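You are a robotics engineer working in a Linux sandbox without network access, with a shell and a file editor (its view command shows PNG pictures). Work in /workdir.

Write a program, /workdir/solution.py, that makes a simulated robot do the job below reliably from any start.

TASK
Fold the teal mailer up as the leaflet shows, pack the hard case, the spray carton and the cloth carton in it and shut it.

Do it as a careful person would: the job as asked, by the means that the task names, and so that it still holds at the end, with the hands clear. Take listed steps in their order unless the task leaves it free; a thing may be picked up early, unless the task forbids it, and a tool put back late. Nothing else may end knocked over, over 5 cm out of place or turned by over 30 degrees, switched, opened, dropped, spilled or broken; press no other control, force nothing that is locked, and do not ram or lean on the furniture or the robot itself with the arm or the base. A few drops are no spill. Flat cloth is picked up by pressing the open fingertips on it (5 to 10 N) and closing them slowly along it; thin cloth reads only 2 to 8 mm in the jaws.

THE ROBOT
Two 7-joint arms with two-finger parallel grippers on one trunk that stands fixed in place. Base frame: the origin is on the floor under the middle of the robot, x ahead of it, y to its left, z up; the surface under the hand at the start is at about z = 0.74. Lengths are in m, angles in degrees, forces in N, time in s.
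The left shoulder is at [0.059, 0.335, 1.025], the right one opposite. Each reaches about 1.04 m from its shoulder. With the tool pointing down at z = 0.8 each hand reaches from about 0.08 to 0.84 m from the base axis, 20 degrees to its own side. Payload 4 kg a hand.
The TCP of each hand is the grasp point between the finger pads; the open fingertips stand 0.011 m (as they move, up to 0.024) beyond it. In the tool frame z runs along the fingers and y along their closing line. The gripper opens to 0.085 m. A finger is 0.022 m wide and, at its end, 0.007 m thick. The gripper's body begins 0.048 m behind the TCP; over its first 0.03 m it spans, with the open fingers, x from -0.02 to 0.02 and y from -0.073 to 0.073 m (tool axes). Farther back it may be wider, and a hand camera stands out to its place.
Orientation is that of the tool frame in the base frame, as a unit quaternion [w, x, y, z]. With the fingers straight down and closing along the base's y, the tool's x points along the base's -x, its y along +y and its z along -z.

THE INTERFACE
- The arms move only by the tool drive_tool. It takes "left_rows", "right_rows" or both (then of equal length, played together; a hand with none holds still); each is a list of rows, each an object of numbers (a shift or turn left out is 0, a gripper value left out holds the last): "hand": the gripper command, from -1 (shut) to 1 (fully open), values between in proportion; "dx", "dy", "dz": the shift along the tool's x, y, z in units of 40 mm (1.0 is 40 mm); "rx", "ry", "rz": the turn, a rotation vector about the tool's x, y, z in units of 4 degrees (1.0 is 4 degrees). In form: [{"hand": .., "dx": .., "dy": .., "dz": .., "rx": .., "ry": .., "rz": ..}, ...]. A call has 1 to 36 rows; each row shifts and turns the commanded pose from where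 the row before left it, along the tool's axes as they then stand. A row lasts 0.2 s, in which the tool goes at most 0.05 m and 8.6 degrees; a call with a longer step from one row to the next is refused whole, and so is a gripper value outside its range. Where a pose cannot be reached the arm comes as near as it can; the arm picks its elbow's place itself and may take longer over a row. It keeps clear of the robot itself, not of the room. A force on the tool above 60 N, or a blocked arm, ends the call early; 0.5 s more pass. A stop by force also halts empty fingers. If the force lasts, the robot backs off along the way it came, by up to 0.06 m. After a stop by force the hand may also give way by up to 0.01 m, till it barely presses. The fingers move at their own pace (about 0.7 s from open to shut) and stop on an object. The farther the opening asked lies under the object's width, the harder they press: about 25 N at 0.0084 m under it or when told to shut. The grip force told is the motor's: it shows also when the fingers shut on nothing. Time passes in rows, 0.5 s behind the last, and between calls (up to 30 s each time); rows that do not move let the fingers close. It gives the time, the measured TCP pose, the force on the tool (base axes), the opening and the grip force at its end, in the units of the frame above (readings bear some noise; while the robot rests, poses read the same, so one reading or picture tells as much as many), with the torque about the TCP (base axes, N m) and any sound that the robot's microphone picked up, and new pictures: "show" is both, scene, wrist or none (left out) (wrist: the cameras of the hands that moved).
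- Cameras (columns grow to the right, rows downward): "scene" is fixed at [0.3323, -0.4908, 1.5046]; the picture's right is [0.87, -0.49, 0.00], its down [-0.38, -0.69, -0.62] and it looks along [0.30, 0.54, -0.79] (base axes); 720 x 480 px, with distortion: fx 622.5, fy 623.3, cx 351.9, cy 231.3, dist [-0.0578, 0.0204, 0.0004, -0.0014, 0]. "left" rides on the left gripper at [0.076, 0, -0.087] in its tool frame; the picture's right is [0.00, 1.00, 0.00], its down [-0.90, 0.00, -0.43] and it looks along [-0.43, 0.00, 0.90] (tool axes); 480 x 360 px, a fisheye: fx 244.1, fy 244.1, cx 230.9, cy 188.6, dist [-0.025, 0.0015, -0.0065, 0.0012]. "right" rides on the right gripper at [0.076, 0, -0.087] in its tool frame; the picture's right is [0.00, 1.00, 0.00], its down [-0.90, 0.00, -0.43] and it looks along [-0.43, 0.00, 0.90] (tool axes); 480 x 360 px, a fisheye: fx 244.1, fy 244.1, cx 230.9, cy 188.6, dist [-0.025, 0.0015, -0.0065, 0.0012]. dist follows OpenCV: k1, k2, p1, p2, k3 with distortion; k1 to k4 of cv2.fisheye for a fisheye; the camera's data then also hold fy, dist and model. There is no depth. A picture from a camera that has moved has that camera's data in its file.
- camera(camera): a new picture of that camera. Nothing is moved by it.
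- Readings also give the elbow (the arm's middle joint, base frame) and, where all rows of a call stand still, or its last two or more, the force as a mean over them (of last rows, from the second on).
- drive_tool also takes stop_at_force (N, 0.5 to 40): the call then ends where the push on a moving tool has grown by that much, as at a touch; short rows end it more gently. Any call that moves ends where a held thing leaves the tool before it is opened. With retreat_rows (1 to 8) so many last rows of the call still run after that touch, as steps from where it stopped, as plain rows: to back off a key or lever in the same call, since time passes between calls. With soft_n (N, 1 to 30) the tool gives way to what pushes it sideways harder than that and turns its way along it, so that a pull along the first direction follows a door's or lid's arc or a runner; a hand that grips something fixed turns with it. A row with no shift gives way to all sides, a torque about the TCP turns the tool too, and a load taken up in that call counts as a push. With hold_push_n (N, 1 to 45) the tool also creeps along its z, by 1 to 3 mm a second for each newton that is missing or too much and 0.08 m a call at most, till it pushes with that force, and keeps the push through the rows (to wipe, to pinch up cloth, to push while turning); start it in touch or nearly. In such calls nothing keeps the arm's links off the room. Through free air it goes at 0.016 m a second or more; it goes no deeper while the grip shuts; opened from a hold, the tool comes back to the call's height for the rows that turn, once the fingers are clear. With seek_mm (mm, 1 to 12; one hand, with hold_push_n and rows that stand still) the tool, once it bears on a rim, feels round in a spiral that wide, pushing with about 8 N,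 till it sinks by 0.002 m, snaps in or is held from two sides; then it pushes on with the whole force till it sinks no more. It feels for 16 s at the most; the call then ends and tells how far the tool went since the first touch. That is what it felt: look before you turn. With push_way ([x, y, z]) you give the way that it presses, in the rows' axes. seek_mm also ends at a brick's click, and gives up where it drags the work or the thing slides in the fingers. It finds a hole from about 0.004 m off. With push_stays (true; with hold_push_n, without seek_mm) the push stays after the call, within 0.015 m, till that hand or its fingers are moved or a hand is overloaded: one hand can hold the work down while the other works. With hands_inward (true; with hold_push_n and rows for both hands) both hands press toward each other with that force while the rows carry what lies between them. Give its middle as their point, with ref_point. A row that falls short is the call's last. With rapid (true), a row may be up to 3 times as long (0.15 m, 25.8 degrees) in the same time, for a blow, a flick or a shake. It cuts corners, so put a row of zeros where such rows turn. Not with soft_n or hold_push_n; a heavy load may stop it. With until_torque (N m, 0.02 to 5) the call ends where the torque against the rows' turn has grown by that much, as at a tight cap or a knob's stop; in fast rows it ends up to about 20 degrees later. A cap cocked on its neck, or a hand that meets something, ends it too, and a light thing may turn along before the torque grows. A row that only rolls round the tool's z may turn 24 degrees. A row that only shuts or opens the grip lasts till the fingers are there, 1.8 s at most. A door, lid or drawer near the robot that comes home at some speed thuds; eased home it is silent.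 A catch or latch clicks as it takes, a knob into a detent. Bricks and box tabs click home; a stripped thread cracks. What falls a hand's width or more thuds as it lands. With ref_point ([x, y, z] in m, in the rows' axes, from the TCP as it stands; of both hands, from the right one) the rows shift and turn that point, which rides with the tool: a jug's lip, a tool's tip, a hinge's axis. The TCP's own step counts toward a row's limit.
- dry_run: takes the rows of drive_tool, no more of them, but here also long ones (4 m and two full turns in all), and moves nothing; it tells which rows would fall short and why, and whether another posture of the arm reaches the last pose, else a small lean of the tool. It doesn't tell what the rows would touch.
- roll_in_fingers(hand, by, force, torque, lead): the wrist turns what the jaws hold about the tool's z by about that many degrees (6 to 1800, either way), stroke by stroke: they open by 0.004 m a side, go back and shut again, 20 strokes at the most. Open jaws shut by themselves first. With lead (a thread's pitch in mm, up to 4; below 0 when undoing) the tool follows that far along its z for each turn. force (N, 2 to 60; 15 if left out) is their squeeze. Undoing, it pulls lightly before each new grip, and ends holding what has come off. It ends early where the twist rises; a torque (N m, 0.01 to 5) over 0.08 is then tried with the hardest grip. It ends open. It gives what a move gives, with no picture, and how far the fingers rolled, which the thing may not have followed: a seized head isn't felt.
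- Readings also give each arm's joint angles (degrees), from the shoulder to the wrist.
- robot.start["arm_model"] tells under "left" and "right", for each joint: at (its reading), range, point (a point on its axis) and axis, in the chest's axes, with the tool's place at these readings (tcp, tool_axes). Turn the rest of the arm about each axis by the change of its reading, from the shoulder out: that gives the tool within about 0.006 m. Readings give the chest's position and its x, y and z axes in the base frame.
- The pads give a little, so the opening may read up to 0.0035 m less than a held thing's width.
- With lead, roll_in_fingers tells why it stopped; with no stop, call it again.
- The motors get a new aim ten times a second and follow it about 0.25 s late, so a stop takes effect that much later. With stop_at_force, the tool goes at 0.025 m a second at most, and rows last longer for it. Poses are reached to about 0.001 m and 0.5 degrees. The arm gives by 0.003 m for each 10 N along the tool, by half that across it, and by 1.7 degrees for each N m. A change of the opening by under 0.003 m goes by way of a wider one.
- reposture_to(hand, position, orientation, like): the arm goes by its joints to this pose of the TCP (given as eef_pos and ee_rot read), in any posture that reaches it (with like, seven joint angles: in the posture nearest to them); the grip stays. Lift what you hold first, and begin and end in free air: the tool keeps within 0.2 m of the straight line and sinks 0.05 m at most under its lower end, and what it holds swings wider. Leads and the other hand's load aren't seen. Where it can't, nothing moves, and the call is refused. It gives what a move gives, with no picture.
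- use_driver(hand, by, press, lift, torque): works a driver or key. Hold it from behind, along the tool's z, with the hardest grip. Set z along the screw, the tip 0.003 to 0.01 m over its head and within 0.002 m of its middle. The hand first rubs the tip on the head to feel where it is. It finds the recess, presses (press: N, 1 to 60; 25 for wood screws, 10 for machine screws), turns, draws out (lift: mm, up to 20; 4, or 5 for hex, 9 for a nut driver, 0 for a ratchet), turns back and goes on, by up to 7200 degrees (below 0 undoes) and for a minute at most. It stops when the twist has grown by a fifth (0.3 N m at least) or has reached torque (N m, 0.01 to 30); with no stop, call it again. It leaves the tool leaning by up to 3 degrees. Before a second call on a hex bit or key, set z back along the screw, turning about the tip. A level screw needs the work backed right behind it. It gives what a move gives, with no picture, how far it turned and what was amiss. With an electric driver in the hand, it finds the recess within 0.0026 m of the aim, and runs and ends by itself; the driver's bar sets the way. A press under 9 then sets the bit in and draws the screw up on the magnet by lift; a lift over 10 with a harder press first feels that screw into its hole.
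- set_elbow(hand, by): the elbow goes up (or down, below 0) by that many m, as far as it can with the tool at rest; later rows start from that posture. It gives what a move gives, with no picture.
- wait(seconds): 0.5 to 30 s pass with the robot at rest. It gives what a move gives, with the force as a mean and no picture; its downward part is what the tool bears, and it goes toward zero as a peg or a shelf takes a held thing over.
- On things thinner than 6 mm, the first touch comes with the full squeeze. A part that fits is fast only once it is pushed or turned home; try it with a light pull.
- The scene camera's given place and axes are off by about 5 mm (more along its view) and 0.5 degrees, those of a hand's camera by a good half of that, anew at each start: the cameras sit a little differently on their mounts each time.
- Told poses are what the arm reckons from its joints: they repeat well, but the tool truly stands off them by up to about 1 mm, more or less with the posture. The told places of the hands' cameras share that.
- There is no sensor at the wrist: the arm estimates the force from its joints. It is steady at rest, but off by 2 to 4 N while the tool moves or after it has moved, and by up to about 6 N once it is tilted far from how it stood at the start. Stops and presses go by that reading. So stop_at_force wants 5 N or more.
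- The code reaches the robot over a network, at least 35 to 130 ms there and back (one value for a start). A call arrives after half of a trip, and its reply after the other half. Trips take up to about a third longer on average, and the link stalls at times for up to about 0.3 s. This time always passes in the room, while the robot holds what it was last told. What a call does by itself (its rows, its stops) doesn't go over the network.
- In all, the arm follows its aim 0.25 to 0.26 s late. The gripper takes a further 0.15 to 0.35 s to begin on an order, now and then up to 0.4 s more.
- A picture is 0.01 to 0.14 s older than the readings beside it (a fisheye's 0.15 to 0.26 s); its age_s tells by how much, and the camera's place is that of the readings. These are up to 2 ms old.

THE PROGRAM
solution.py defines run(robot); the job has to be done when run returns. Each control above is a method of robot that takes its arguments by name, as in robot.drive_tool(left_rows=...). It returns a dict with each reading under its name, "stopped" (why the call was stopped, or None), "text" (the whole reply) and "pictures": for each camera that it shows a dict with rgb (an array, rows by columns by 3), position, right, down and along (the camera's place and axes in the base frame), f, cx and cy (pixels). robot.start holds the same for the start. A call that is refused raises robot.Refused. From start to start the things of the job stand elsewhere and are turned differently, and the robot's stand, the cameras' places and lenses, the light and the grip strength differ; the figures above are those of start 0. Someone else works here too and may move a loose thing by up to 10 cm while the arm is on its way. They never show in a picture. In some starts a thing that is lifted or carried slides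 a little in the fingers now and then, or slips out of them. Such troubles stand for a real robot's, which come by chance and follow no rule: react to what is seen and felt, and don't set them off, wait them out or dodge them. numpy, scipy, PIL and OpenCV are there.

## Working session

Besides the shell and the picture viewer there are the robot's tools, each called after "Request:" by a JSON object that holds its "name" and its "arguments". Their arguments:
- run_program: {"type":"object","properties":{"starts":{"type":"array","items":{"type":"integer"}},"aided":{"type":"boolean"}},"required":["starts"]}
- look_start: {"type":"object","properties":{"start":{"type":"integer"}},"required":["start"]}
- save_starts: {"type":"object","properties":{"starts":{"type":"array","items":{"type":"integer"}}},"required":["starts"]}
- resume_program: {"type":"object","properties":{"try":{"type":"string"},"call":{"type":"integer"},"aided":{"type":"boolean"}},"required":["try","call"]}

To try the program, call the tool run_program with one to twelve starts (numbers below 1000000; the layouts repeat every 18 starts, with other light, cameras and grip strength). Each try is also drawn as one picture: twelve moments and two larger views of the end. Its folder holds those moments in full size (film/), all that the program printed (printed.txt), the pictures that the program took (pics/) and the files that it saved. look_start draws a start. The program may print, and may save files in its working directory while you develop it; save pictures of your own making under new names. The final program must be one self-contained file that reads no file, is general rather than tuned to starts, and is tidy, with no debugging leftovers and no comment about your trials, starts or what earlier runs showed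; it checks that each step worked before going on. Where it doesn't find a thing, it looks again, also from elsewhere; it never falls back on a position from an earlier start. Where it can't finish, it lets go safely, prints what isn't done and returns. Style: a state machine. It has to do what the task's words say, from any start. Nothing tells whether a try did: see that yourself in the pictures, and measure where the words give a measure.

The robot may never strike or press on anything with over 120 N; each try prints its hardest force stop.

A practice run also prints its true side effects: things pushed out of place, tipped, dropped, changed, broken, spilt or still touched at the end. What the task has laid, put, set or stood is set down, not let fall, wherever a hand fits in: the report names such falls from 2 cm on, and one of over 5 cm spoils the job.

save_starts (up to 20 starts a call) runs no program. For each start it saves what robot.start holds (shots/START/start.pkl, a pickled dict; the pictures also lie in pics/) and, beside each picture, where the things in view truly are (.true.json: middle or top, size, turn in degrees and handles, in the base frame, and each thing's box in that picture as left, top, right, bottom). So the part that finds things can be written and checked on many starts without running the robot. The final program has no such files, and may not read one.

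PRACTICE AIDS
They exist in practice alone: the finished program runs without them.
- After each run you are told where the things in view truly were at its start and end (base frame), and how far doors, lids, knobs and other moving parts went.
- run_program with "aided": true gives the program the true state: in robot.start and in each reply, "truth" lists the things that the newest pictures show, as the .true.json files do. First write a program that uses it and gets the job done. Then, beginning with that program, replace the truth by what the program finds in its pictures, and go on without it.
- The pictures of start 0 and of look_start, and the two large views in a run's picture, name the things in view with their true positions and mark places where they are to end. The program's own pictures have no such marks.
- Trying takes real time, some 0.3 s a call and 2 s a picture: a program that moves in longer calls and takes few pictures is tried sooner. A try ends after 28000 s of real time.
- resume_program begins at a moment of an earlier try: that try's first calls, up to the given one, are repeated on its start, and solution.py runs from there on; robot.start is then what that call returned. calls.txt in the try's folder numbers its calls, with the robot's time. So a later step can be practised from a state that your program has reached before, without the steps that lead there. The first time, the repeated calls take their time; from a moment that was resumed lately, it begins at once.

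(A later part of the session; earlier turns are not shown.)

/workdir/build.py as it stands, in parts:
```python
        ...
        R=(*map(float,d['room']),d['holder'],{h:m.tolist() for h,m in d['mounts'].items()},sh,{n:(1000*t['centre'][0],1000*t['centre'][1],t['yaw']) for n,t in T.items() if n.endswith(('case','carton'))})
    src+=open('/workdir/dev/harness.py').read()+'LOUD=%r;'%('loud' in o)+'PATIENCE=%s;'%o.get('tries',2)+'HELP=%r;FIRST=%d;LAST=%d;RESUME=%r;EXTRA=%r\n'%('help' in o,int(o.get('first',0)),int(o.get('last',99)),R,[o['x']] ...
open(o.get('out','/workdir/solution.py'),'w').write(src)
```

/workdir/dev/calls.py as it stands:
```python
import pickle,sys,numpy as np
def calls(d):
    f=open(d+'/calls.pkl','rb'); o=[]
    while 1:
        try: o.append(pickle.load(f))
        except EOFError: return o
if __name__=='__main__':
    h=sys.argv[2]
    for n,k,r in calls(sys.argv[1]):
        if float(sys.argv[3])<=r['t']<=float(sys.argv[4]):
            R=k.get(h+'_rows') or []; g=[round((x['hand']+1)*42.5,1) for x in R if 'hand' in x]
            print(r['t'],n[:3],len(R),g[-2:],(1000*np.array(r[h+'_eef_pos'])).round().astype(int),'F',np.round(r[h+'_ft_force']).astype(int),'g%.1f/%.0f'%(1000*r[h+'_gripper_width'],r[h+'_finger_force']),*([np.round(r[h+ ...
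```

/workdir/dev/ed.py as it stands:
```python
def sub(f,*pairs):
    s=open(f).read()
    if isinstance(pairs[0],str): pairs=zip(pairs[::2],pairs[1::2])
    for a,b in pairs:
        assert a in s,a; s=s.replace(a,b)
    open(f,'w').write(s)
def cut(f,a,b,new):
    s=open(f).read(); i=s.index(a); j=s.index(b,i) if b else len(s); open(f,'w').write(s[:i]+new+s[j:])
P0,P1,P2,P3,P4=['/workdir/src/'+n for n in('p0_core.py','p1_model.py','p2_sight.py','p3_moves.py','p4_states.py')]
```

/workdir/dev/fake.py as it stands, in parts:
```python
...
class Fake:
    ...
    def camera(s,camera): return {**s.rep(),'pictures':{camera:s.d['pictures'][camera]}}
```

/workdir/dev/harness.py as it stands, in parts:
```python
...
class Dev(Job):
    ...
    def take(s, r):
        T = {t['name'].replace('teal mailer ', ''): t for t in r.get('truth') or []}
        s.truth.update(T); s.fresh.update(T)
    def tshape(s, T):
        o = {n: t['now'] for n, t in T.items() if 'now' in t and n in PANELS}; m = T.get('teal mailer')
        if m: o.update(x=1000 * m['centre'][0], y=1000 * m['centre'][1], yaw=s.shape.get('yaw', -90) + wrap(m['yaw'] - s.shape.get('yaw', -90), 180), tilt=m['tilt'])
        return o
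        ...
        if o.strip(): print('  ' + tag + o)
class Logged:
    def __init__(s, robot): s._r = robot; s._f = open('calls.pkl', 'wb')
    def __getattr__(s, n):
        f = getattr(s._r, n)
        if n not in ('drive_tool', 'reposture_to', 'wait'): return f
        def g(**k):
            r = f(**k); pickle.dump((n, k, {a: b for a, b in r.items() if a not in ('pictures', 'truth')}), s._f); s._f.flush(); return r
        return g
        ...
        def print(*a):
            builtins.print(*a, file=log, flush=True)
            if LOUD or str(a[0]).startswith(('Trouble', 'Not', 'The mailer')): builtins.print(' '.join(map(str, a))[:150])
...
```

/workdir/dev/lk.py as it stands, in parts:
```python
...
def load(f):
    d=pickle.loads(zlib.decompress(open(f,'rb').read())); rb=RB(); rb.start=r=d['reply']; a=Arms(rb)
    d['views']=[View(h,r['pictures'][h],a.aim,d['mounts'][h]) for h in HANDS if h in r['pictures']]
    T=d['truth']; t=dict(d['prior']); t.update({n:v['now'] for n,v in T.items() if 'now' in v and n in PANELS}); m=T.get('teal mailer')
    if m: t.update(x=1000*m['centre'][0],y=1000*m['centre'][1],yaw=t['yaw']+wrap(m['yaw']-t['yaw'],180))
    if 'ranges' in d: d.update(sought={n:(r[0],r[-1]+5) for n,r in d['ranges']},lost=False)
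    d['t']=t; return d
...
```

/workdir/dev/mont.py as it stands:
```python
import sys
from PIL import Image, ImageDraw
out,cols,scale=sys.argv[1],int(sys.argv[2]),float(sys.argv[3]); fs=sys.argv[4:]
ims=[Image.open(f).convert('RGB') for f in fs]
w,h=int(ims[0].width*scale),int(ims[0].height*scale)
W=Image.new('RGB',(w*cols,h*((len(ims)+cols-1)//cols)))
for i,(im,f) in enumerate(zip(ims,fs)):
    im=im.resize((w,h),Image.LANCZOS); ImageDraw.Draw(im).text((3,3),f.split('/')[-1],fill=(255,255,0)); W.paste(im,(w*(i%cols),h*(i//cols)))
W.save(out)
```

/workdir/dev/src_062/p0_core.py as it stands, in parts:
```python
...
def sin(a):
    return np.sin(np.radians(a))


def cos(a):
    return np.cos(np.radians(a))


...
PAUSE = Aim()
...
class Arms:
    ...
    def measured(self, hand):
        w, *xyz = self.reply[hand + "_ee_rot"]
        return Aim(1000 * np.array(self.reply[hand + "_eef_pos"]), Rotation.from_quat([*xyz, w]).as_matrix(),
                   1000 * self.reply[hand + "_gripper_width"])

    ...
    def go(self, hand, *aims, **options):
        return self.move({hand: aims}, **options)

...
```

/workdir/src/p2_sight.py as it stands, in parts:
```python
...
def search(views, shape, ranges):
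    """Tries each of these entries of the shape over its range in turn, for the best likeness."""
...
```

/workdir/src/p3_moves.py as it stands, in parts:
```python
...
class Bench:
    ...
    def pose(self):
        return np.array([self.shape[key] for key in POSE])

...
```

View /tmp/m.png

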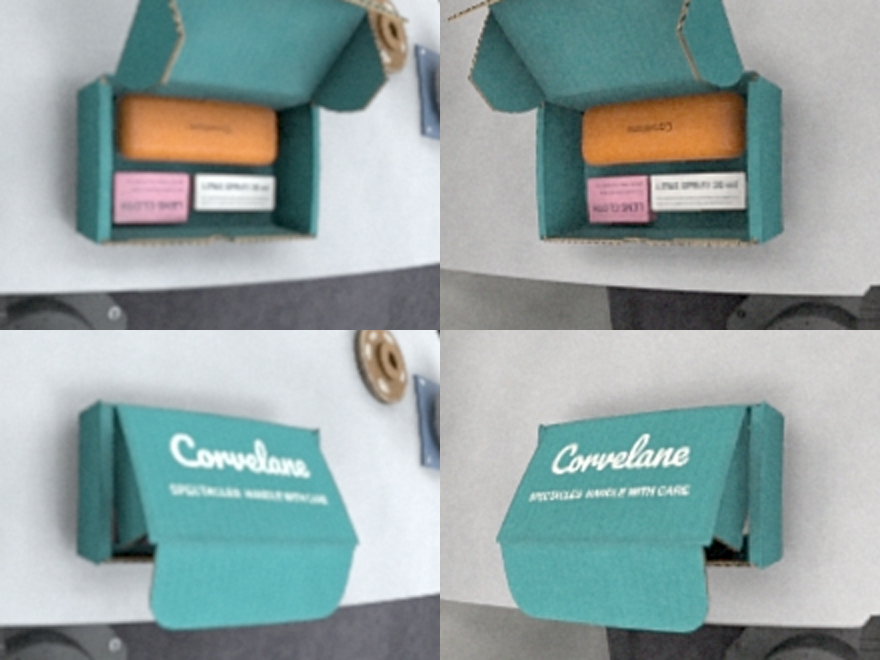

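```bash
cd /workdir && cat > dev/lidlog.py <<'E'
import sys,pickle,re,numpy as np
for r in sys.argv[1:]:
    m=re.search(r'== t(\d+) shutting',open(r+'/log.txt').read())
    if not m: continue
    f=open(r+'/calls.pkl','rb'); o=[]; g=None; top=0
    try:
        while 1:
            n,k,x=pickle.load(f); rows=k.get('right_rows',[]); g=([42.5*(a['hand']+1) for a in rows if 'hand' in a] or [g])[-1]
            if g==0: top=x['right_finger_force']
            if x['t']>int(m[1]) and rows and g and 20<g<80 and len(o)<4: o.append('%.0f>%.1f f%.0f F%s'%(g,1000*x['right_gripper_width'],x['right_finger_force'],','.join('%.0f'%v for v in x['right_ft_force'][::2])))
    except EOFError: pass
    print(r[5:].replace('start',''),'%.0fN'%top,' | '.join(o))
E
python3 dev/lidlog.py runs/06[1-4]_*; grep -n ' 8[4-7][0-9]\.' runs/064_start32/calls.txt | tr '\n' ' ' | sed 's/ s drive_tool//g; s/[0-9]*://g'
```

```text
061_10 26N 41>41.3 f1 F-3,1 | 41>42.9 f5 F-0,3 | 70>71.0 f2 F3,0 | 70>71.0 f2 F-1,5
061_16 18N 41>42.1 f2 F-2,4 | 41>41.3 f2 F-3,5 | 41>44.0 f6 F1,5 | 70>71.3 f2 F3,4
061_17 30N 41>41.3 f1 F0,1 | 41>41.3 f2 F-2,1 | 41>43.5 f5 F5,1 | 70>70.7 f2 F5,2
061_4 28N 41>40.3 f2 F-1,4 | 41>41.6 f2 F-3,3 | 41>42.3 f4 F0,4 | 70>70.7 f2 F3,3
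062_18 32N 41>41.0 f2 F-2,1 | 41>42.6 f5 F0,2 | 70>70.3 f2 F2,0 | 70>70.3 f2 F-1,4
062_19 28N 41>41.2 f2 F-3,2 | 41>42.3 f5 F-2,4 | 70>71.3 f3 F2,3 | 70>71.3 f3 F1,6
062_21 26N 41>41.1 f1 F-1,1 | 41>41.1 f2 F-4,3 | 41>42.4 f5 F0,3 | 70>71.2 f2 F4,2
062_24 23N 41>41.7 f1 F-1,3 | 41>42.9 f4 F1,6 | 70>70.6 f2 F2,2 | 70>70.6 f2 F1,4
062_25 33N 41>41.7 f6 F1,1 | 41>41.2 f5 F-1,5 | 70>70.8 f2 F2,1 | 70>70.8 f2 F1,4
062_27 33N 41>41.6 f2 F-2,4 | 41>42.4 f4 F2,3 | 70>70.8 f2 F2,2 | 70>71.2 f3 F0,6
062_30 24N 41>41.3 f1 F-4,4 | 41>41.6 f6 F3,3 | 70>71.7 f2 F3,3 | 70>71.0 f2 F-2,5
063_20 21N 41>41.1 f1 F-0,2 | 41>43.5 f4 F3,2 | 70>71.1 f2 F5,3 | 70>70.7 f2 F2,4
064_31 19N 41>41.1 f2 F-2,4 | 41>43.2 f4 F-0,4 | 70>71.1 f2 F4,2 | 70>71.1 f2 F-0,6
064_32 19N 41>42.5 f0 F0,0 | 41>45.2 f7 F4,0 | 41>42.5 f4 F3,2 | 41>42.2 f4 F3,2
064_33 36N 41>41.2 f2 F-3,3 | 41>42.4 f5 F1,3 | 70>70.8 f2 F3,2 | 70>70.8 f3 F1,6
064_38 31N 41>41.0 f1 F-3,2 | 41>42.5 f4 F1,4 | 70>71.3 f2 F4,2 | 70>71.3 f1 F2,4
064_41 23N 41>39.6 f2 F-1,6 | 41>50.4 f8 F2,3 | 70>70.8 f2 F2,4 | 70>70.5 f2 F0,5
064_47 19N 41>41.3 f1 F-4,2 | 41>41.3 f2 F-3,3 | 41>43.3 f4 F-3,4 | 70>71.8 f2 F4,2
064_52 26N 41>41.3 f1 F-2,4 | 41>42.8 f5 F-2,4 | 70>71.2 f2 F3,3 | 70>71.2 f2 F-0,6
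```

```bash
cd /workdir && cat > /tmp/e.py <<'E'
import sys; sys.path[:0]=['/workdir/dev']
from ed import *
sub('/workdir/dev/harness.py',"class Logged:","""    def fine(s):
        a = s.arms; go = a.go
        def slow(h, *aims, **k):
            if h != 'right': return go(h, *aims, **k)
            for aim in aims:
                if aim is PAUSE: continue
                go(h, aim, **k); m = a.measured(h)
                if a.aim[h].gap > 84 and a.aim[h].p[0] > s.pose[0] + 5: continue
                s.take(a.robot.camera(camera='scene')); t = s.tshape(s.truth); L, F, B = t['lid'] + t['back wall'] - 90, t['tuck flap'], t['back wall']
                print('L%.0f F%.0f FW%.0f edge%.1f,%.0f g%.0f>%.0f e%s x%.1f' % (L, F, t.get('front wall', 0), 56.5 + 63 * cos(B) - 109.6 * sin(L) - 56.3 * sin(L + F), 64.5 + 109.6 * cos(L) + 56.3 * cos(L + F), a.aim[h].gap, m.gap, ','.join('%.0f' % e for e in (m.p - a.aim[h].p)[::2]), t.get('x', 0) - s.pose[0]))
        a.go = slow
class Logged:""")
E
python3 /tmp/e.py; python3 build.py loud first=99 resume=runs/064_start32/look31.pkz 'x=j.look();j.note=lambda *a:0;j.steady("left");j.fine();j.close_lid()'
```

```text
(no output)
```

Request:
{"name": "resume_program", "arguments": {"try": "064_start32", "call": 283, "aided": true}}

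```text
start 32: the program ran to its end; ended at 884 s after 44 calls; force stops 0; side effects: mo box lid is still touched; mo box left side is still touched; mo box left roll is still touched; picture: runs/065_start32/film.png
truly, at the start (base frame, m): teal mailer middle [0.525, 0.166, 0.741], turned -78.0 degrees; hard case middle [0.482, 0.447, 0.757], turned 176.0 degrees; teal mailer inside top [0.529, 0.167, 0.743], turned -78.0 degrees; spray carton middle [0.42, -0.156, 0.751], turned -73.0 degrees; cloth carton middle [0.614, -0.135, 0.749], turned -151.0 degrees; teal mailer left wall top middle [0.49, 0.332, 0.741], turned to 0.0 degrees (shut 90.0, open 0.0); teal mailer left inner wall middle [0.483, 0.366, 0.741], turned to 0.0 degrees (shut 90.0, open 0.0); teal mailer left outer wall middle [0.497, 0.298, 0.741], turned to -0.0 degrees (shut 90.0, open 0.0); teal mailer left back ear middle [0.584, 0.306, 0.741], turned to 0.0 degrees (shut 90.0, open 0.0); teal mailer right front ear middle [0.465, 0.026, 0.741], turned to -0.0 degrees (shut 90.0, open 0.0); teal mailer right inner wall middle [0.566, -0.034, 0.741], turned to 0.0 degrees (shut 90.0, open 0.0); teal mailer right wall top middle [0.559, -0.001, 0.741], turned to 0.0 degrees (shut 90.0, open 0.0); teal mailer right outer wall middle [0.552, 0.034, 0.741], turned to -0.0 degrees (shut 90.0, open 0.0); teal mailer left front ear middle [0.415, 0.271, 0.741], turned to -0.0 degrees (shut 90.0, open 0.0); teal mailer left lid wing middle [0.673, 0.314, 0.741], turned to 0.0 degrees (shut 90.0, open 0.0); teal mailer back wall middle [0.611, 0.184, 0.741], turned to -0.0 degrees (shut 90.0, open 0.0)
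truly, at the end (base frame, m): teal mailer middle [0.457, -0.002, 0.741], turned -91.0 degrees; hard case middle [0.485, -0.003, 0.76], turned 89.0 degrees; teal mailer inside top [0.461, -0.002, 0.743], turned -91.0 degrees; spray carton middle [0.434, -0.04, 0.754], turned -91.0 degrees; cloth carton middle [0.43, 0.043, 0.752], turned 90.0 degrees; teal mailer left wall top middle [0.459, 0.097, 0.804], turned to 90.8 degrees (shut 90.0, open 0.0); teal mailer front wall middle [0.398, -0.001, 0.773], turned to 84.3 degrees (shut 90.0, open 0.0); teal mailer tuck flap middle [0.403, -0.001, 0.772], turned to 88.3 degrees (shut 90.0, open 0.0); teal mailer left outer wall middle [0.459, 0.101, 0.773], turned to 90.3 degrees (shut 90.0, open 0.0); teal mailer left lid wing middle [0.459, 0.088, 0.779], turned to 94.2 degrees (shut 90.0, open 0.0); teal mailer left inner wall middle [0.458, 0.094, 0.773], turned to 88.6 degrees (shut 90.0, open 0.0); teal mailer left front ear middle [0.424, 0.098, 0.774], turned to 89.8 degrees (shut 90.0, open 0.0); teal mailer lid middle [0.457, -0.002, 0.802], turned to 91.2 degrees (shut 90.0, open 0.0); teal mailer right front ear middle [0.421, -0.102, 0.774], turned to 89.5 degrees (shut 90.0, open 0.0); teal mailer right lid wing middle [0.457, -0.093, 0.779], turned to 93.0 degrees (shut 90.0, open 0.0); teal mailer right wall top middle [0.456, -0.102, 0.805], turned to 89.0 degrees (shut 90.0, open 0.0)
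truly, parts that move: teal mailer left wall top turns from 90 (shut) to 0 (open) degrees: 0 at the start, -0.7 to 98.3 on the way, 90.8 at the end; teal mailer left inner wall turns from 90 (shut) to 0 (open) degrees: 0 at the start, 0 to 99 on the way, 88.6 at the end; teal mailer left outer wall turns from 90 (shut) to 0 (open) degrees: -0 at the start, -1.3 to 90.4 on the way, 90.3 at the end; teal mailer left back ear turns from 90 (shut) to 0 (open) degrees: 0 at the start, -77.3 to 157.7 on the way, 90 at the end; teal mailer right front ear turns from 90 (shut) to 0 (open) degrees: -0 at the start, -1.1 to 152.8 on the way, 89.5 at the end; teal mailer right inner wall turns from 90 (shut) to 0 (open) degrees: 0 at the start, 0 to 99.6 on the way, 90.4 at the end; teal mailer right wall top turns from 90 (shut) to 0 (open) degrees: 0 at the start, 0 to 99.1 on the way, 89 at the end; teal mailer right outer wall turns from 90 (shut) to 0 (open) degrees: -0 at the start, -0 to 90.4 on the way, 89.5 at the end
look1 t844 q0.66 LLW94 RLW93 RWT89 LWT91 RFE90 LFE90 LOW90 ROW90 RIW90 LIW89 TF65 x458 y-2 yaw-90 | err 
L16 F65 FW89 edge-29.4,179 g85>85 e0,-0 x-0.2
L24 F65 FW89 edge-46.2,165 g85>85 e0,-1 x-0.2
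L28 F65 FW89 edge-52.7,159 g85>85 e0,0 x-0.2
L40 F64 FW89 edge-69.7,135 g85>85 e1,-0 x-0.2
L42 F72 FW89 edge-70.1,122 g54>54 e-0,-0 x-0.2
L44 F92 FW89 edge-60.1,103 g48>48 e1,0 x-0.2
L45 F113 FW89 edge-43.5,90 g41>42 e1,0 x-0.2
L55 F113 FW89 edge-46.5,72 g40>42 e1,-0 x-0.2
L61 F113 FW89 edge-47.0,62 g40>42 e1,0 x-0.2
L67 F113 FW89 edge-45.5,51 g41>41 e3,1 x-0.2
L71 F100 FW84 edge-57.7,44 g60>62 e3,0 x-1.2
L78 F97 FW84 edge-56.2,30 g70>71 e3,-0 x-1.2
L90 F91 FW84 edge-54.1,9 g70>71 e1,-1 x-1.2
L92 F88 FW84 edge-53.6,4 g70>71 e1,1 x-1.2
The mailer is folded, packed and shut.
```

```bash
cd /workdir && export OMP_NUM_THREADS=1; sed -n "/locking the right side/,/left wing/p" runs/064_start52/log.txt | cut -c1-230; T=$(grep -m1 '== t.* locking the left' runs/064_start52/log.txt | sed 's/== t\([0-9]*\).*/\1/'); python3 dev/calls.py runs/064_start52 right $((T-2)) $((T+24)) q | cut -c1-170; python3 dev/calls.py runs/064_start52 left $((T-1)) $((T+1)) q | cut -c1-170; head -12 runs/064_start47/log.txt | cut -c1-100; python3 dev/calls.py runs/064_start47 right 15 36 | cut -c1-100; ls runs/064_start47/pics | grep png | head -16 | tr '\n' ' '
```

```text
== t469 locking the right side
repose right 1 23 True raise_side
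look12 t493 q0.91 ROW36 x506
repose right 0.5 171 False latch
repose right 1 183 False latch
repose right None 176 False latch
  down R e[1,1,4] g32.4 
  pecked R e[0,1,13] g10.3 heard: click,click
look13 t543 q0.86 BW89 ROW91 RWT90 RIW90 x508
== t543 locking the left side
repose right 0.5 13 True grip_front
look14 t565 q0.88 y-63
repose left 1 22 True raise_side
Trouble while locking the left side: stopped in row 7 (right hand): the force on the tool passed its limit at 67 N (the readings are from after the stop); the commanded pose is now the measured one
look15 t587 q0.81 FW85 x517 y-68
== t587 locking the left side
look16 t603 q0.88 FW88 x506 y-64
repose left 1 22 True raise_side
look17 t627 q0.86 LOW35 y-66
repose left 0.5 323 True latch
  squeezed heard: click,click
  pecked L e[0,1,12] g9.6 
look18 t685 q0.83 LOW92 LWT90 LIW90
== t685 folding the lid's left wing
541.2 rep 0 [] [ 371 -158 1019] F [-1  2 -1] g31.9/0 [-30 -16 -63 127   9  33 -42] -277  
542.7 dri 2 [0.0] [ 372 -158 1020] F [-2  2 -1] g0.0/26 [-30 -16 -63 127   9  33 -42] -277  
543.7 dri 1 [] [ 372 -158 1020] F [-2  2 -1] g0.0/25 [-30 -16 -63 127   9  33 -42] -277  
550.0 rep 0 [] [ 413 -113 1010] F [0 0 0] g0.0/25 [22 14 -3 99 -9 64 68] -298  
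551.3 dri 3 [35.0] [ 413 -113  912] F [0 0 1] g34.8/0 [ 23  21  -2 110 -12  46  72] -277  
555.0 dri 16 [0.0] [452 -48 801] F [-2  3 -1] g2.9/27 [ 18  39 -12 108 -19  27  80] -256  
557.8 dri 0 [] [452 -48 801] F [0 1 2] g2.9/27 [ 17  39 -12 108 -19  27  80] -257  
558.5 dri 1 [] [452 -48 801] F [-1  2  2] g2.9/27 [ 17  39 -12 108 -19  27  80] -257  
560.2 dri 6 [] [ 449 -125  816] F [0 0 0] g2.9/27 [  5  35 -15 113 -18  29  89] -315  
561.6 dri 4 [] [ 449 -125  801] F [-3 -1 14] g3.2/27 [  6  37 -14 114 -20  26  91] -312  
565.0 dri 0 [] [ 450 -125  800] F [-3  1 13] g3.2/26 [  5  37 -15 114 -20  26  91] -314  
542.7 dri 0 [] [450  73 798] F [ 1 -1  7] g3.2/27 [ 19  38  -6 110 -28  28 -89] 254  
543.7 dri 0 [] [450  73 798] F [ 1 -1  8] g3.2/28 [ 19  38  -6 110 -28  28 -89] 254  
== t0 finding the things
survey q0.99 E348.5 M91
== t25 laying the blank straight
  clearance inf
Trouble while laying the blank straight: the spray carton is not where it was
== t35 laying the blank straight
  clearance inf
  spray carton s0.58 [ 442.5 -208.    23. ]
unmoved q0.88 [ 0.3  0.2 -0.3]
look2 t96 q0.96 x424 y89 yaw-91
== t96 creasing the back wall
repose right 1 46 True raise_back
19.9 rep 0 [] [ 464 -140 1084] F [-2 -2  0] g0.0/18  
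21.7 dri 4 [] [ 364 -120 1020] F [-2 -3  0] g0.0/19  
23.0 dri 3 [] [ 289  -90 1012] F [ 0 -2  2] g0.0/19  
24.9 dri 5 [] [ 452 -155 1022] F [-2 -1  0] g0.0/18  
28.2 dri 0 [] [ 452 -155 1022] F [-1 -2  0] g0.0/19  
30.0 dri 0 [] [ 452 -155 1022] F [-2 -1  0] g0.0/18  
31.4 dri 0 [] [ 452 -155 1022] F [-2 -1  0] g0.0/18  
32.5 dri 0 [] [ 452 -155 1022] F [-2 -1  0] g0.0/19  
35.1 dri 7 [15.0] [ 451 -155 1023] F [-1 -1  0] g14.8/0  
35.9 dri 0 [] [ 451 -155 1023] F [-1 -1  0] g14.8/0  
000_left.png 000_right.png 000_scene.png 004_left.png 004_right.png 005_left.png 005_right.png 010_left.png 010_right.png 011_left.png 011_right.png 012_left.png 012_right.png 017_left.png 023_left.png 023_right.png 
```

```bash
cd /workdir && export OMP_NUM_THREADS=1; for h in right left; do python3 dev/calls.py runs/064_start52 $h 564 584 q | cut -c1-110; done; python3 - <<'E'
import pickle
f=open('/workdir/runs/064_start52/calls.pkl','rb')
try:
    while 1:
        n,k,x=pickle.load(f)
        if x['stopped'] and 'limit' in x['stopped']: print(n,{a:len(b) for a,b in k.items() if 'rows' in a},x['stopped'])
except EOFError: pass
E
python3 dev/calls.py runs/064_start47 left 24 34 | cut -c1-100; P=runs/064_start47/pics; python3 dev/mont.py /tmp/m.png 3 0.9 $P/005_left.png $P/005_right.png $P/017_left.png
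```

```text
565.0 dri 0 [] [ 450 -125  800] F [-3  1 13] g3.2/26 [  5  37 -15 114 -20  26  91] -314  
567.2 dri 0 [] [ 450 -125  800] F [-3  0 15] g3.2/27 [  5  37 -15 114 -20  26  91] -314  
568.3 dri 0 [] [ 450 -125  800] F [-2  0 14] g3.2/27 [  5  37 -15 114 -20  26  91] -314  
570.8 rep 0 [] [ 450 -125  800] F [-3  0 13] g3.2/28 [  5  37 -15 114 -20  26  91] -314  
571.9 dri 0 [] [ 450 -125  800] F [-3  0 15] g3.2/27 [  5  37 -15 114 -20  26  91] -314  
573.5 dri 0 [] [ 450 -125  800] F [-2  1 12] g3.2/28 [  5  37 -15 114 -20  26  91] -314  
575.4 dri 7 [] [ 449 -125  831] F [0 1 0] g2.4/1 [  6  33 -14 113 -19  31  89] -313  
576.4 dri 0 [] [ 449 -125  830] F [0 0 1] g0.0/22 [  6  33 -14 113 -19  31  89] -313  
578.4 dri 7 [] [ 458 -125  830] F [-2  2  6] g0.0/22 [  5  33 -14 113 -18  29  89] -315  stopped in row 7 (rig
581.7 dri 9 [15.0] [ 457 -125 1010] F [0 1 0] g14.9/0 [  5  16 -14  98 -15  60  79] -325  
565.0 dri 14 [] [ 370  103 1020] F [1 1 1] g0.0/26 [ 48   0 -10 122  41  46 -84] 333  
567.2 dri 3 [30.0] [438 133 952] F [1 1 0] g30.0/0 [ 10  10 -12 121 -17  27  -8] 323  
568.3 dri 2 [] [ 437  132 1010] F [0 0 0] g30.0/0 [ 10   4 -10 115 -14  39 -11] 330  
570.8 rep 0 [] [ 506  161 1010] F [ 0  1 -1] g30.0/0 [ 10  24  16  95 -44  72  23] 307  
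571.9 dri 3 [] [505 161 884] F [0 1 0] g30.0/0 [  6  34  11 105 -52  57  38] 309  
573.5 dri 5 [] [505 181 774] F [0 0 0] g30.0/0 [  1  47   8 107 -61  48  55] 328  
575.4 dri 0 [] [505 181 774] F [ 1  0 -1] g30.0/0 [  1  47   8 107 -61  48  55] 328  
576.4 dri 2 [] [505 164 774] F [ 0  1 -1] g30.0/0 [  3  47   7 108 -62  47  54] 319  
578.4 dri 7 [] [505 164 778] F [0 0 0] g30.0/0 [  3  47   7 107 -62  47  54] 319  stopped in row 7 (right hand
581.7 dri 9 [45.0] [ 505  163 1011] F [ 1  1 -2] g44.9/0 [  9  23  15  95 -43  72  22] 309  
drive_tool {'left_rows': 7, 'right_rows': 7} stopped in row 7 (right hand): the force on the tool passed its limit at 67 N (the readings are from after the stop); the commanded pose is now the measured one
24.9 dri 5 [] [ 452  255 1022] F [ 1  0 -1] g0.0/18  
28.2 dri 6 [56.0] [ 412  222 1016] F [0 0 0] g56.6/0  
30.0 dri 6 [] [ 372  188 1010] F [0 1 0] g56.6/0  
31.4 dri 4 [] [372 188 847] F [ 1  1 -1] g56.6/0  
32.5 dri 2 [] [372 188 848] F [ 1  0 -1] g56.6/0  
```

View /tmp/m.png

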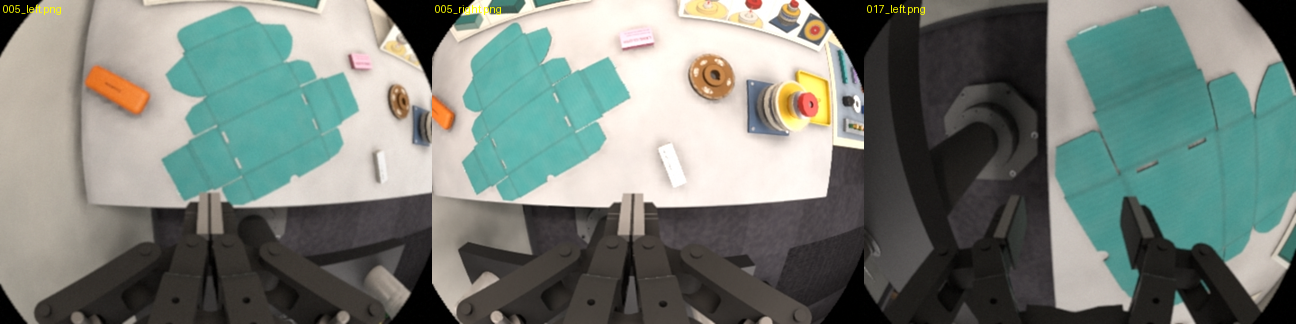

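```bash
cd /workdir && wc -l src/*.py && cat src/p4_states.py
```

```text
  319 src/p0_core.py
  105 src/p1_model.py
  239 src/p2_sight.py
  639 src/p3_moves.py
  239 src/p4_states.py
 1541 total


# ---------------------------------------------------------------- the states

class Job(Packer):
    """Each state does its step, looks, and tells whether the step is done."""

    def survey(self, attempt):
        """Finds the table's edges and all the things, and how the cameras sit on the hands."""
        self.mounts = {hand: np.zeros(6) for hand in HANDS}
        views = self.overview(attempt)
        self.find_table(views)
        shape, quality = fit(views + self.tour(500, 50, [FROM_CORNER, FROM_FRONT, FROM_ABOVE]), find_blank(views),
                             ROUGH, mounts=list(self.mounts.values()))
        self.shape.update(shape)
        self.find_table(views)  # more exactly, now that the cameras' mounts are known
        print("survey q%.2f E%g M%g" % (quality, self.edge, self.middle))  #D
        if quality < 0.7 or not self.spot_items(views):
            return False
        self.map_room(views)
        return True

    def align(self, attempt):
        """Sets aside what lies in the way and slides the blank, a quarter turn at a time, to the table's edge."""
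        if attempt:
            views = self.overview(attempt - 1)
            self.shape.update(fit(views, find_blank(views), ROUGH)[0])
            self.spot_items(views)
        area = self.work_area()
        for name in sorted(ITEMS, key=lambda name: -abs(self.items[name][1] - self.middle)):
            if (footprint(name, self.items[name]) & area).any():
                hand = "left" if self.items[name][1] > self.middle else "right"
                self.put(hand, self.pick(hand, name, self.parking(hand, name, area)), 45)
                self.release_item(hand)
        route = self.route()
        turned = np.abs(route[:, 2] - route[0, 2])
        stroke = route[turned <= turned[-1] / np.ceil(turned[-1] / 95 + 1e-6) + 2]
        if not self.slide(stroke) or len(stroke) < len(route):
            return False
        self.look()
        return np.all(np.abs(wrap(self.pose - route[-1])) < (6, 15, 2))

    def lift_back(self, attempt):
        if attempt and self.shape["back wall"] < 10 and not self.align(attempt):
            return False
        self.raise_back()
        self.look({"back wall": (0, 100)})
        return self.shape["back wall"] > 30

    def lift_front(self, attempt):
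        """Raises the front wall and takes the mailer by it away from the table's edge."""
        if self.shape["front wall"] < 25:
            self.raise_front()
            self.holder, self.shape["front wall"] = "right", 90.0
        else:
            self.grip_front("right")
        self.carry(min(495, self.edge + 190), self.middle - 72)
        self.release_front(53)
        self.look({"front wall": (0, 95)})
        return self.shape["front wall"] > 25

    def stand_back(self, attempt):
        self.set_back()
        self.shape.update({"left back ear": -44.0, "right back ear": -44.0})
        self.look({"back wall": (30, 120)})
        return self.shape["back wall"] > 78

    def hold(self, hand, x, y):
        """Has that hand hold the mailer by its front wall at this place."""
        if self.holder != hand or np.hypot(*(self.pose[:2] - (x, y))) > 12:
            if self.holder != hand:
                self.grip_front(hand)
            self.carry(x, y)
            self.look()

    def ears(self, attempt, hand):
        self.hold(OTHER[hand], 505, self.middle - 55 + 30 * SIDE[hand])
        sweeps = {hand + " back ear": (1, -70, 163), hand + " front ear": (-1, -20, 159)}
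        for name, (end, first, last) in sweeps.items():
            if self.shape[name] < 70:
                self.fold_flap(hand, end, 100, 28, 32, first, last)
                self.shape[name] = 90.0
        self.look(dict.fromkeys(sweeps, (-40, 100)))
        return all(self.shape[name] > 70 for name in sweeps)

    def side(self, attempt, hand):
        outer, top, inner = (hand + name for name in (" outer wall", " wall top", " inner wall"))
        self.hold(OTHER[hand], 505, self.middle - 65 + 40 * SIDE[hand])
        if self.shape[outer] < 20:
            self.raise_side(hand)
            self.look({outer: (0, 70)})
            if self.shape[outer] < 20:
                return False
        rolled = self.shape[top] + self.shape[inner] > 40
        self.square_back(hand, 91 if rolled else 89.5)
        clicked = self.latch(hand, self.cradle_side(hand) if rolled else self.roll_side(hand))
        self.shape.update({outer: 90.0, top: 90.0, inner: 90.0} if clicked else {outer: 50.0, top: 50.0, inner: 50.0})
        self.look({outer: (20, 70)} if clicked else {outer: (20, 95), inner: (-50, 135)})
        return self.shape[outer] > 77 and self.shape[top] + self.shape[inner] > 150

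    def wing(self, attempt, hand):
        name = hand + " lid wing"
        self.hold(OTHER[hand], *((505, self.middle - 105) if hand == "left" else self.packing_place))
        self.fold_flap(hand, 1, 92.2, 122, 36, -30, 167 + 3 * attempt)
        self.shape[name] = 93.0
        self.look({name: (0, 110)})
        return self.shape[name] > 85

    def tuck(self, attempt):
        self.hold("left", *self.pose[:2])
        self.crease_lid()
        self.release_front(90)
        self.shape.update({"lid": -29.0, "tuck flap": 63.0})
        self.look({"lid": (-50, 30), "tuck flap": (0, 90)})
        return self.shape["lid"] < -12 and self.shape["tuck flap"] > 35

    def move_box(self, hand, x, y):
        self.hold(hand, x, y)
        self.release_front(90)
        self.look()

    def pack(self, attempt, name):
        if self.packed(name) is not None:
            return True
        if not (self.spot_items(self.views, [name]) or self.spot_items(self.overview(attempt), [name])):
            return False
        hand = "left" if self.items[name][1] > self.pose[1] else "right"
        frame, (u, v, w) = self.frame(hand), ITEMS[name].place
        start = frame.local((*self.items[name][:2], TABLE))
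        # The way in leads round the box and over its front wall, past the lid's wings.
        via = frame.point([(max(220, start[0]), start[1], 0), (220, -38, 0), (SIDE[hand] * u, -38, 0)])
        aim = self.pick(hand, name, (*self.frame().point((u, v, 0))[:2], self.pose[2]), via)
        if aim is None:
            self.move_box(hand, *self.packing_place + (0, 90 * SIDE[hand]))
            return False
        if attempt < 4 and not self.unmoved(OTHER[hand]):
            self.release_item(hand)
            raise Setback("the mailer is not where it was")
        if self.put(hand, offset(aim, w * EZ), 85, *via) > 14:
            raise Setback("the %s does not go down into the box" % name)
        self.release_item(hand)
        self.look()
        return self.packed(name) is not None

    def settle(self, attempt, name):
        """Gets the thing to its place in the box, clear of the other things' places and of the lid's flaps."""
        found = self.packed(name)
        self.tell(name, found)  #D
        if found is None:
            raise Setback("the %s is not seen in the box" % name)
        miss = ITEMS[name].rest - found[:2]
        if np.all(np.abs(miss) < 5 + attempt):
            return True
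        hand = "right" if found[0] > 20 else "left"
        self.steady(OTHER[hand])
        if name == CASE and miss[1] >= 5:
            self.push_back(hand)
        else:
            self.drag(hand, name, np.clip(found[:2], (-70, -36), (70, 22)), miss * (1 if name == CASE else 1.7))
        self.unsteady(OTHER[hand])
        self.look()
        return False

    def shut(self, attempt):
        if np.any(np.abs(self.pose - (*self.packing_place, -90)) > (40, 40, 12)):
            self.move_box("right", *self.packing_place)
        self.steady("left")
        self.close_lid()
        self.square_front()
        self.arms.go("right", *self.lift_off("right", 100))
        self.shape.update({"lid": 90.0, "tuck flap": 90.0, "back wall": 90.0, "front wall": 90.0})
        self.arms.wait(5)
        self.look({"lid": (-40, 70)})
        return self.shape["lid"] > 74


# Each state's step and how often it may be tried, in their order.
STATES = {"finding the things": (Job.survey, 4),
          "laying the blank straight": (Job.align, 8),
          "creasing the back wall": (Job.lift_back, 3),
          "raising the front wall": (Job.lift_front, 4),
          "standing the back wall up": (Job.stand_back, 3),
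          "folding the left ears in": (partial(Job.ears, hand="left"), 4),
          "folding the right ears in": (partial(Job.ears, hand="right"), 4),
          "locking the right side": (partial(Job.side, hand="right"), 6),
          "locking the left side": (partial(Job.side, hand="left"), 6),
          "folding the lid's left wing": (partial(Job.wing, hand="left"), 4),
          "folding the lid's right wing": (partial(Job.wing, hand="right"), 4),
          "folding the tuck flap": (Job.tuck, 3),
          "packing the hard case": (partial(Job.pack, name=CASE), 6),
          "making room for the cartons": (partial(Job.settle, name=CASE), 8),
          "packing the spray carton": (partial(Job.pack, name=SPRAY), 6),
          "settling the spray carton": (partial(Job.settle, name=SPRAY), 8),
          "packing the cloth carton": (partial(Job.pack, name=CLOTH), 6),
          "settling the cloth carton": (partial(Job.settle, name=CLOTH), 8),
          "settling the hard case": (partial(Job.settle, name=CASE), 6),
          "shutting the lid": (Job.shut, 4)}


def let_go(job):
    """Sets down what is carried, where it was picked up, and takes both hands up and clear."""
    arms = job.arms
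    if arms.carrying:
        hand, origin = arms.carrying
        arms.go(hand, Aim(gap=origin.gap), PAUSE)
        if arms.measured(hand).gap > origin.gap + 3:
            arms.go(hand, raised(hand, arms.aim[hand]), raised(hand, origin), offset(origin, 70 * EZ))
            job.put(hand, origin, 45)
            job.release_item(hand)
    arms.carrying = job.holder = None
    arms.move({hand: [Aim(gap=min(85.0, arms.measured(hand).gap + 15)), *job.lift_off(hand, 30),
                      raised(hand, arms.aim[hand])._replace(gap=None)] for hand in HANDS})


def run(robot):
    job, states, attempts, upset = Job(robot), list(STATES), Counter(), False
    job, states = dev(robot, states)  #D
    while states:
        step, limit = STATES[states[0]]
        attempts[states[0]] += 1
        if attempts[states[0]] > PATIENCE + 2 * states[0].startswith(("lay", "mak", "set", "pac")): break  #D
        try:
            if upset or attempts[states[0]] > limit:
                let_go(job)
            if attempts[states[0]] > limit:
                break
            if upset and job.shape["back wall"] > 10:
                job.look({"back wall": (0, 120), "front wall": (0, 95)}, lost=True)
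            upset = False
            print("== t%.0f" % job.arms.reply["t"], states[0])  #D
            if step(job, attempts[states[0]] - 1):
                states.pop(0)
        except (Setback, robot.Refused) as trouble:
            print("Trouble while %s: %s" % (states[0], trouble))
            job.note("trouble", "scene")  #D
            upset = True
            if attempts[states[0]] > limit + 1:
                break
    print("Not done: " + "; ".join(states) if states else "The mailer is folded, packed and shut.")
```

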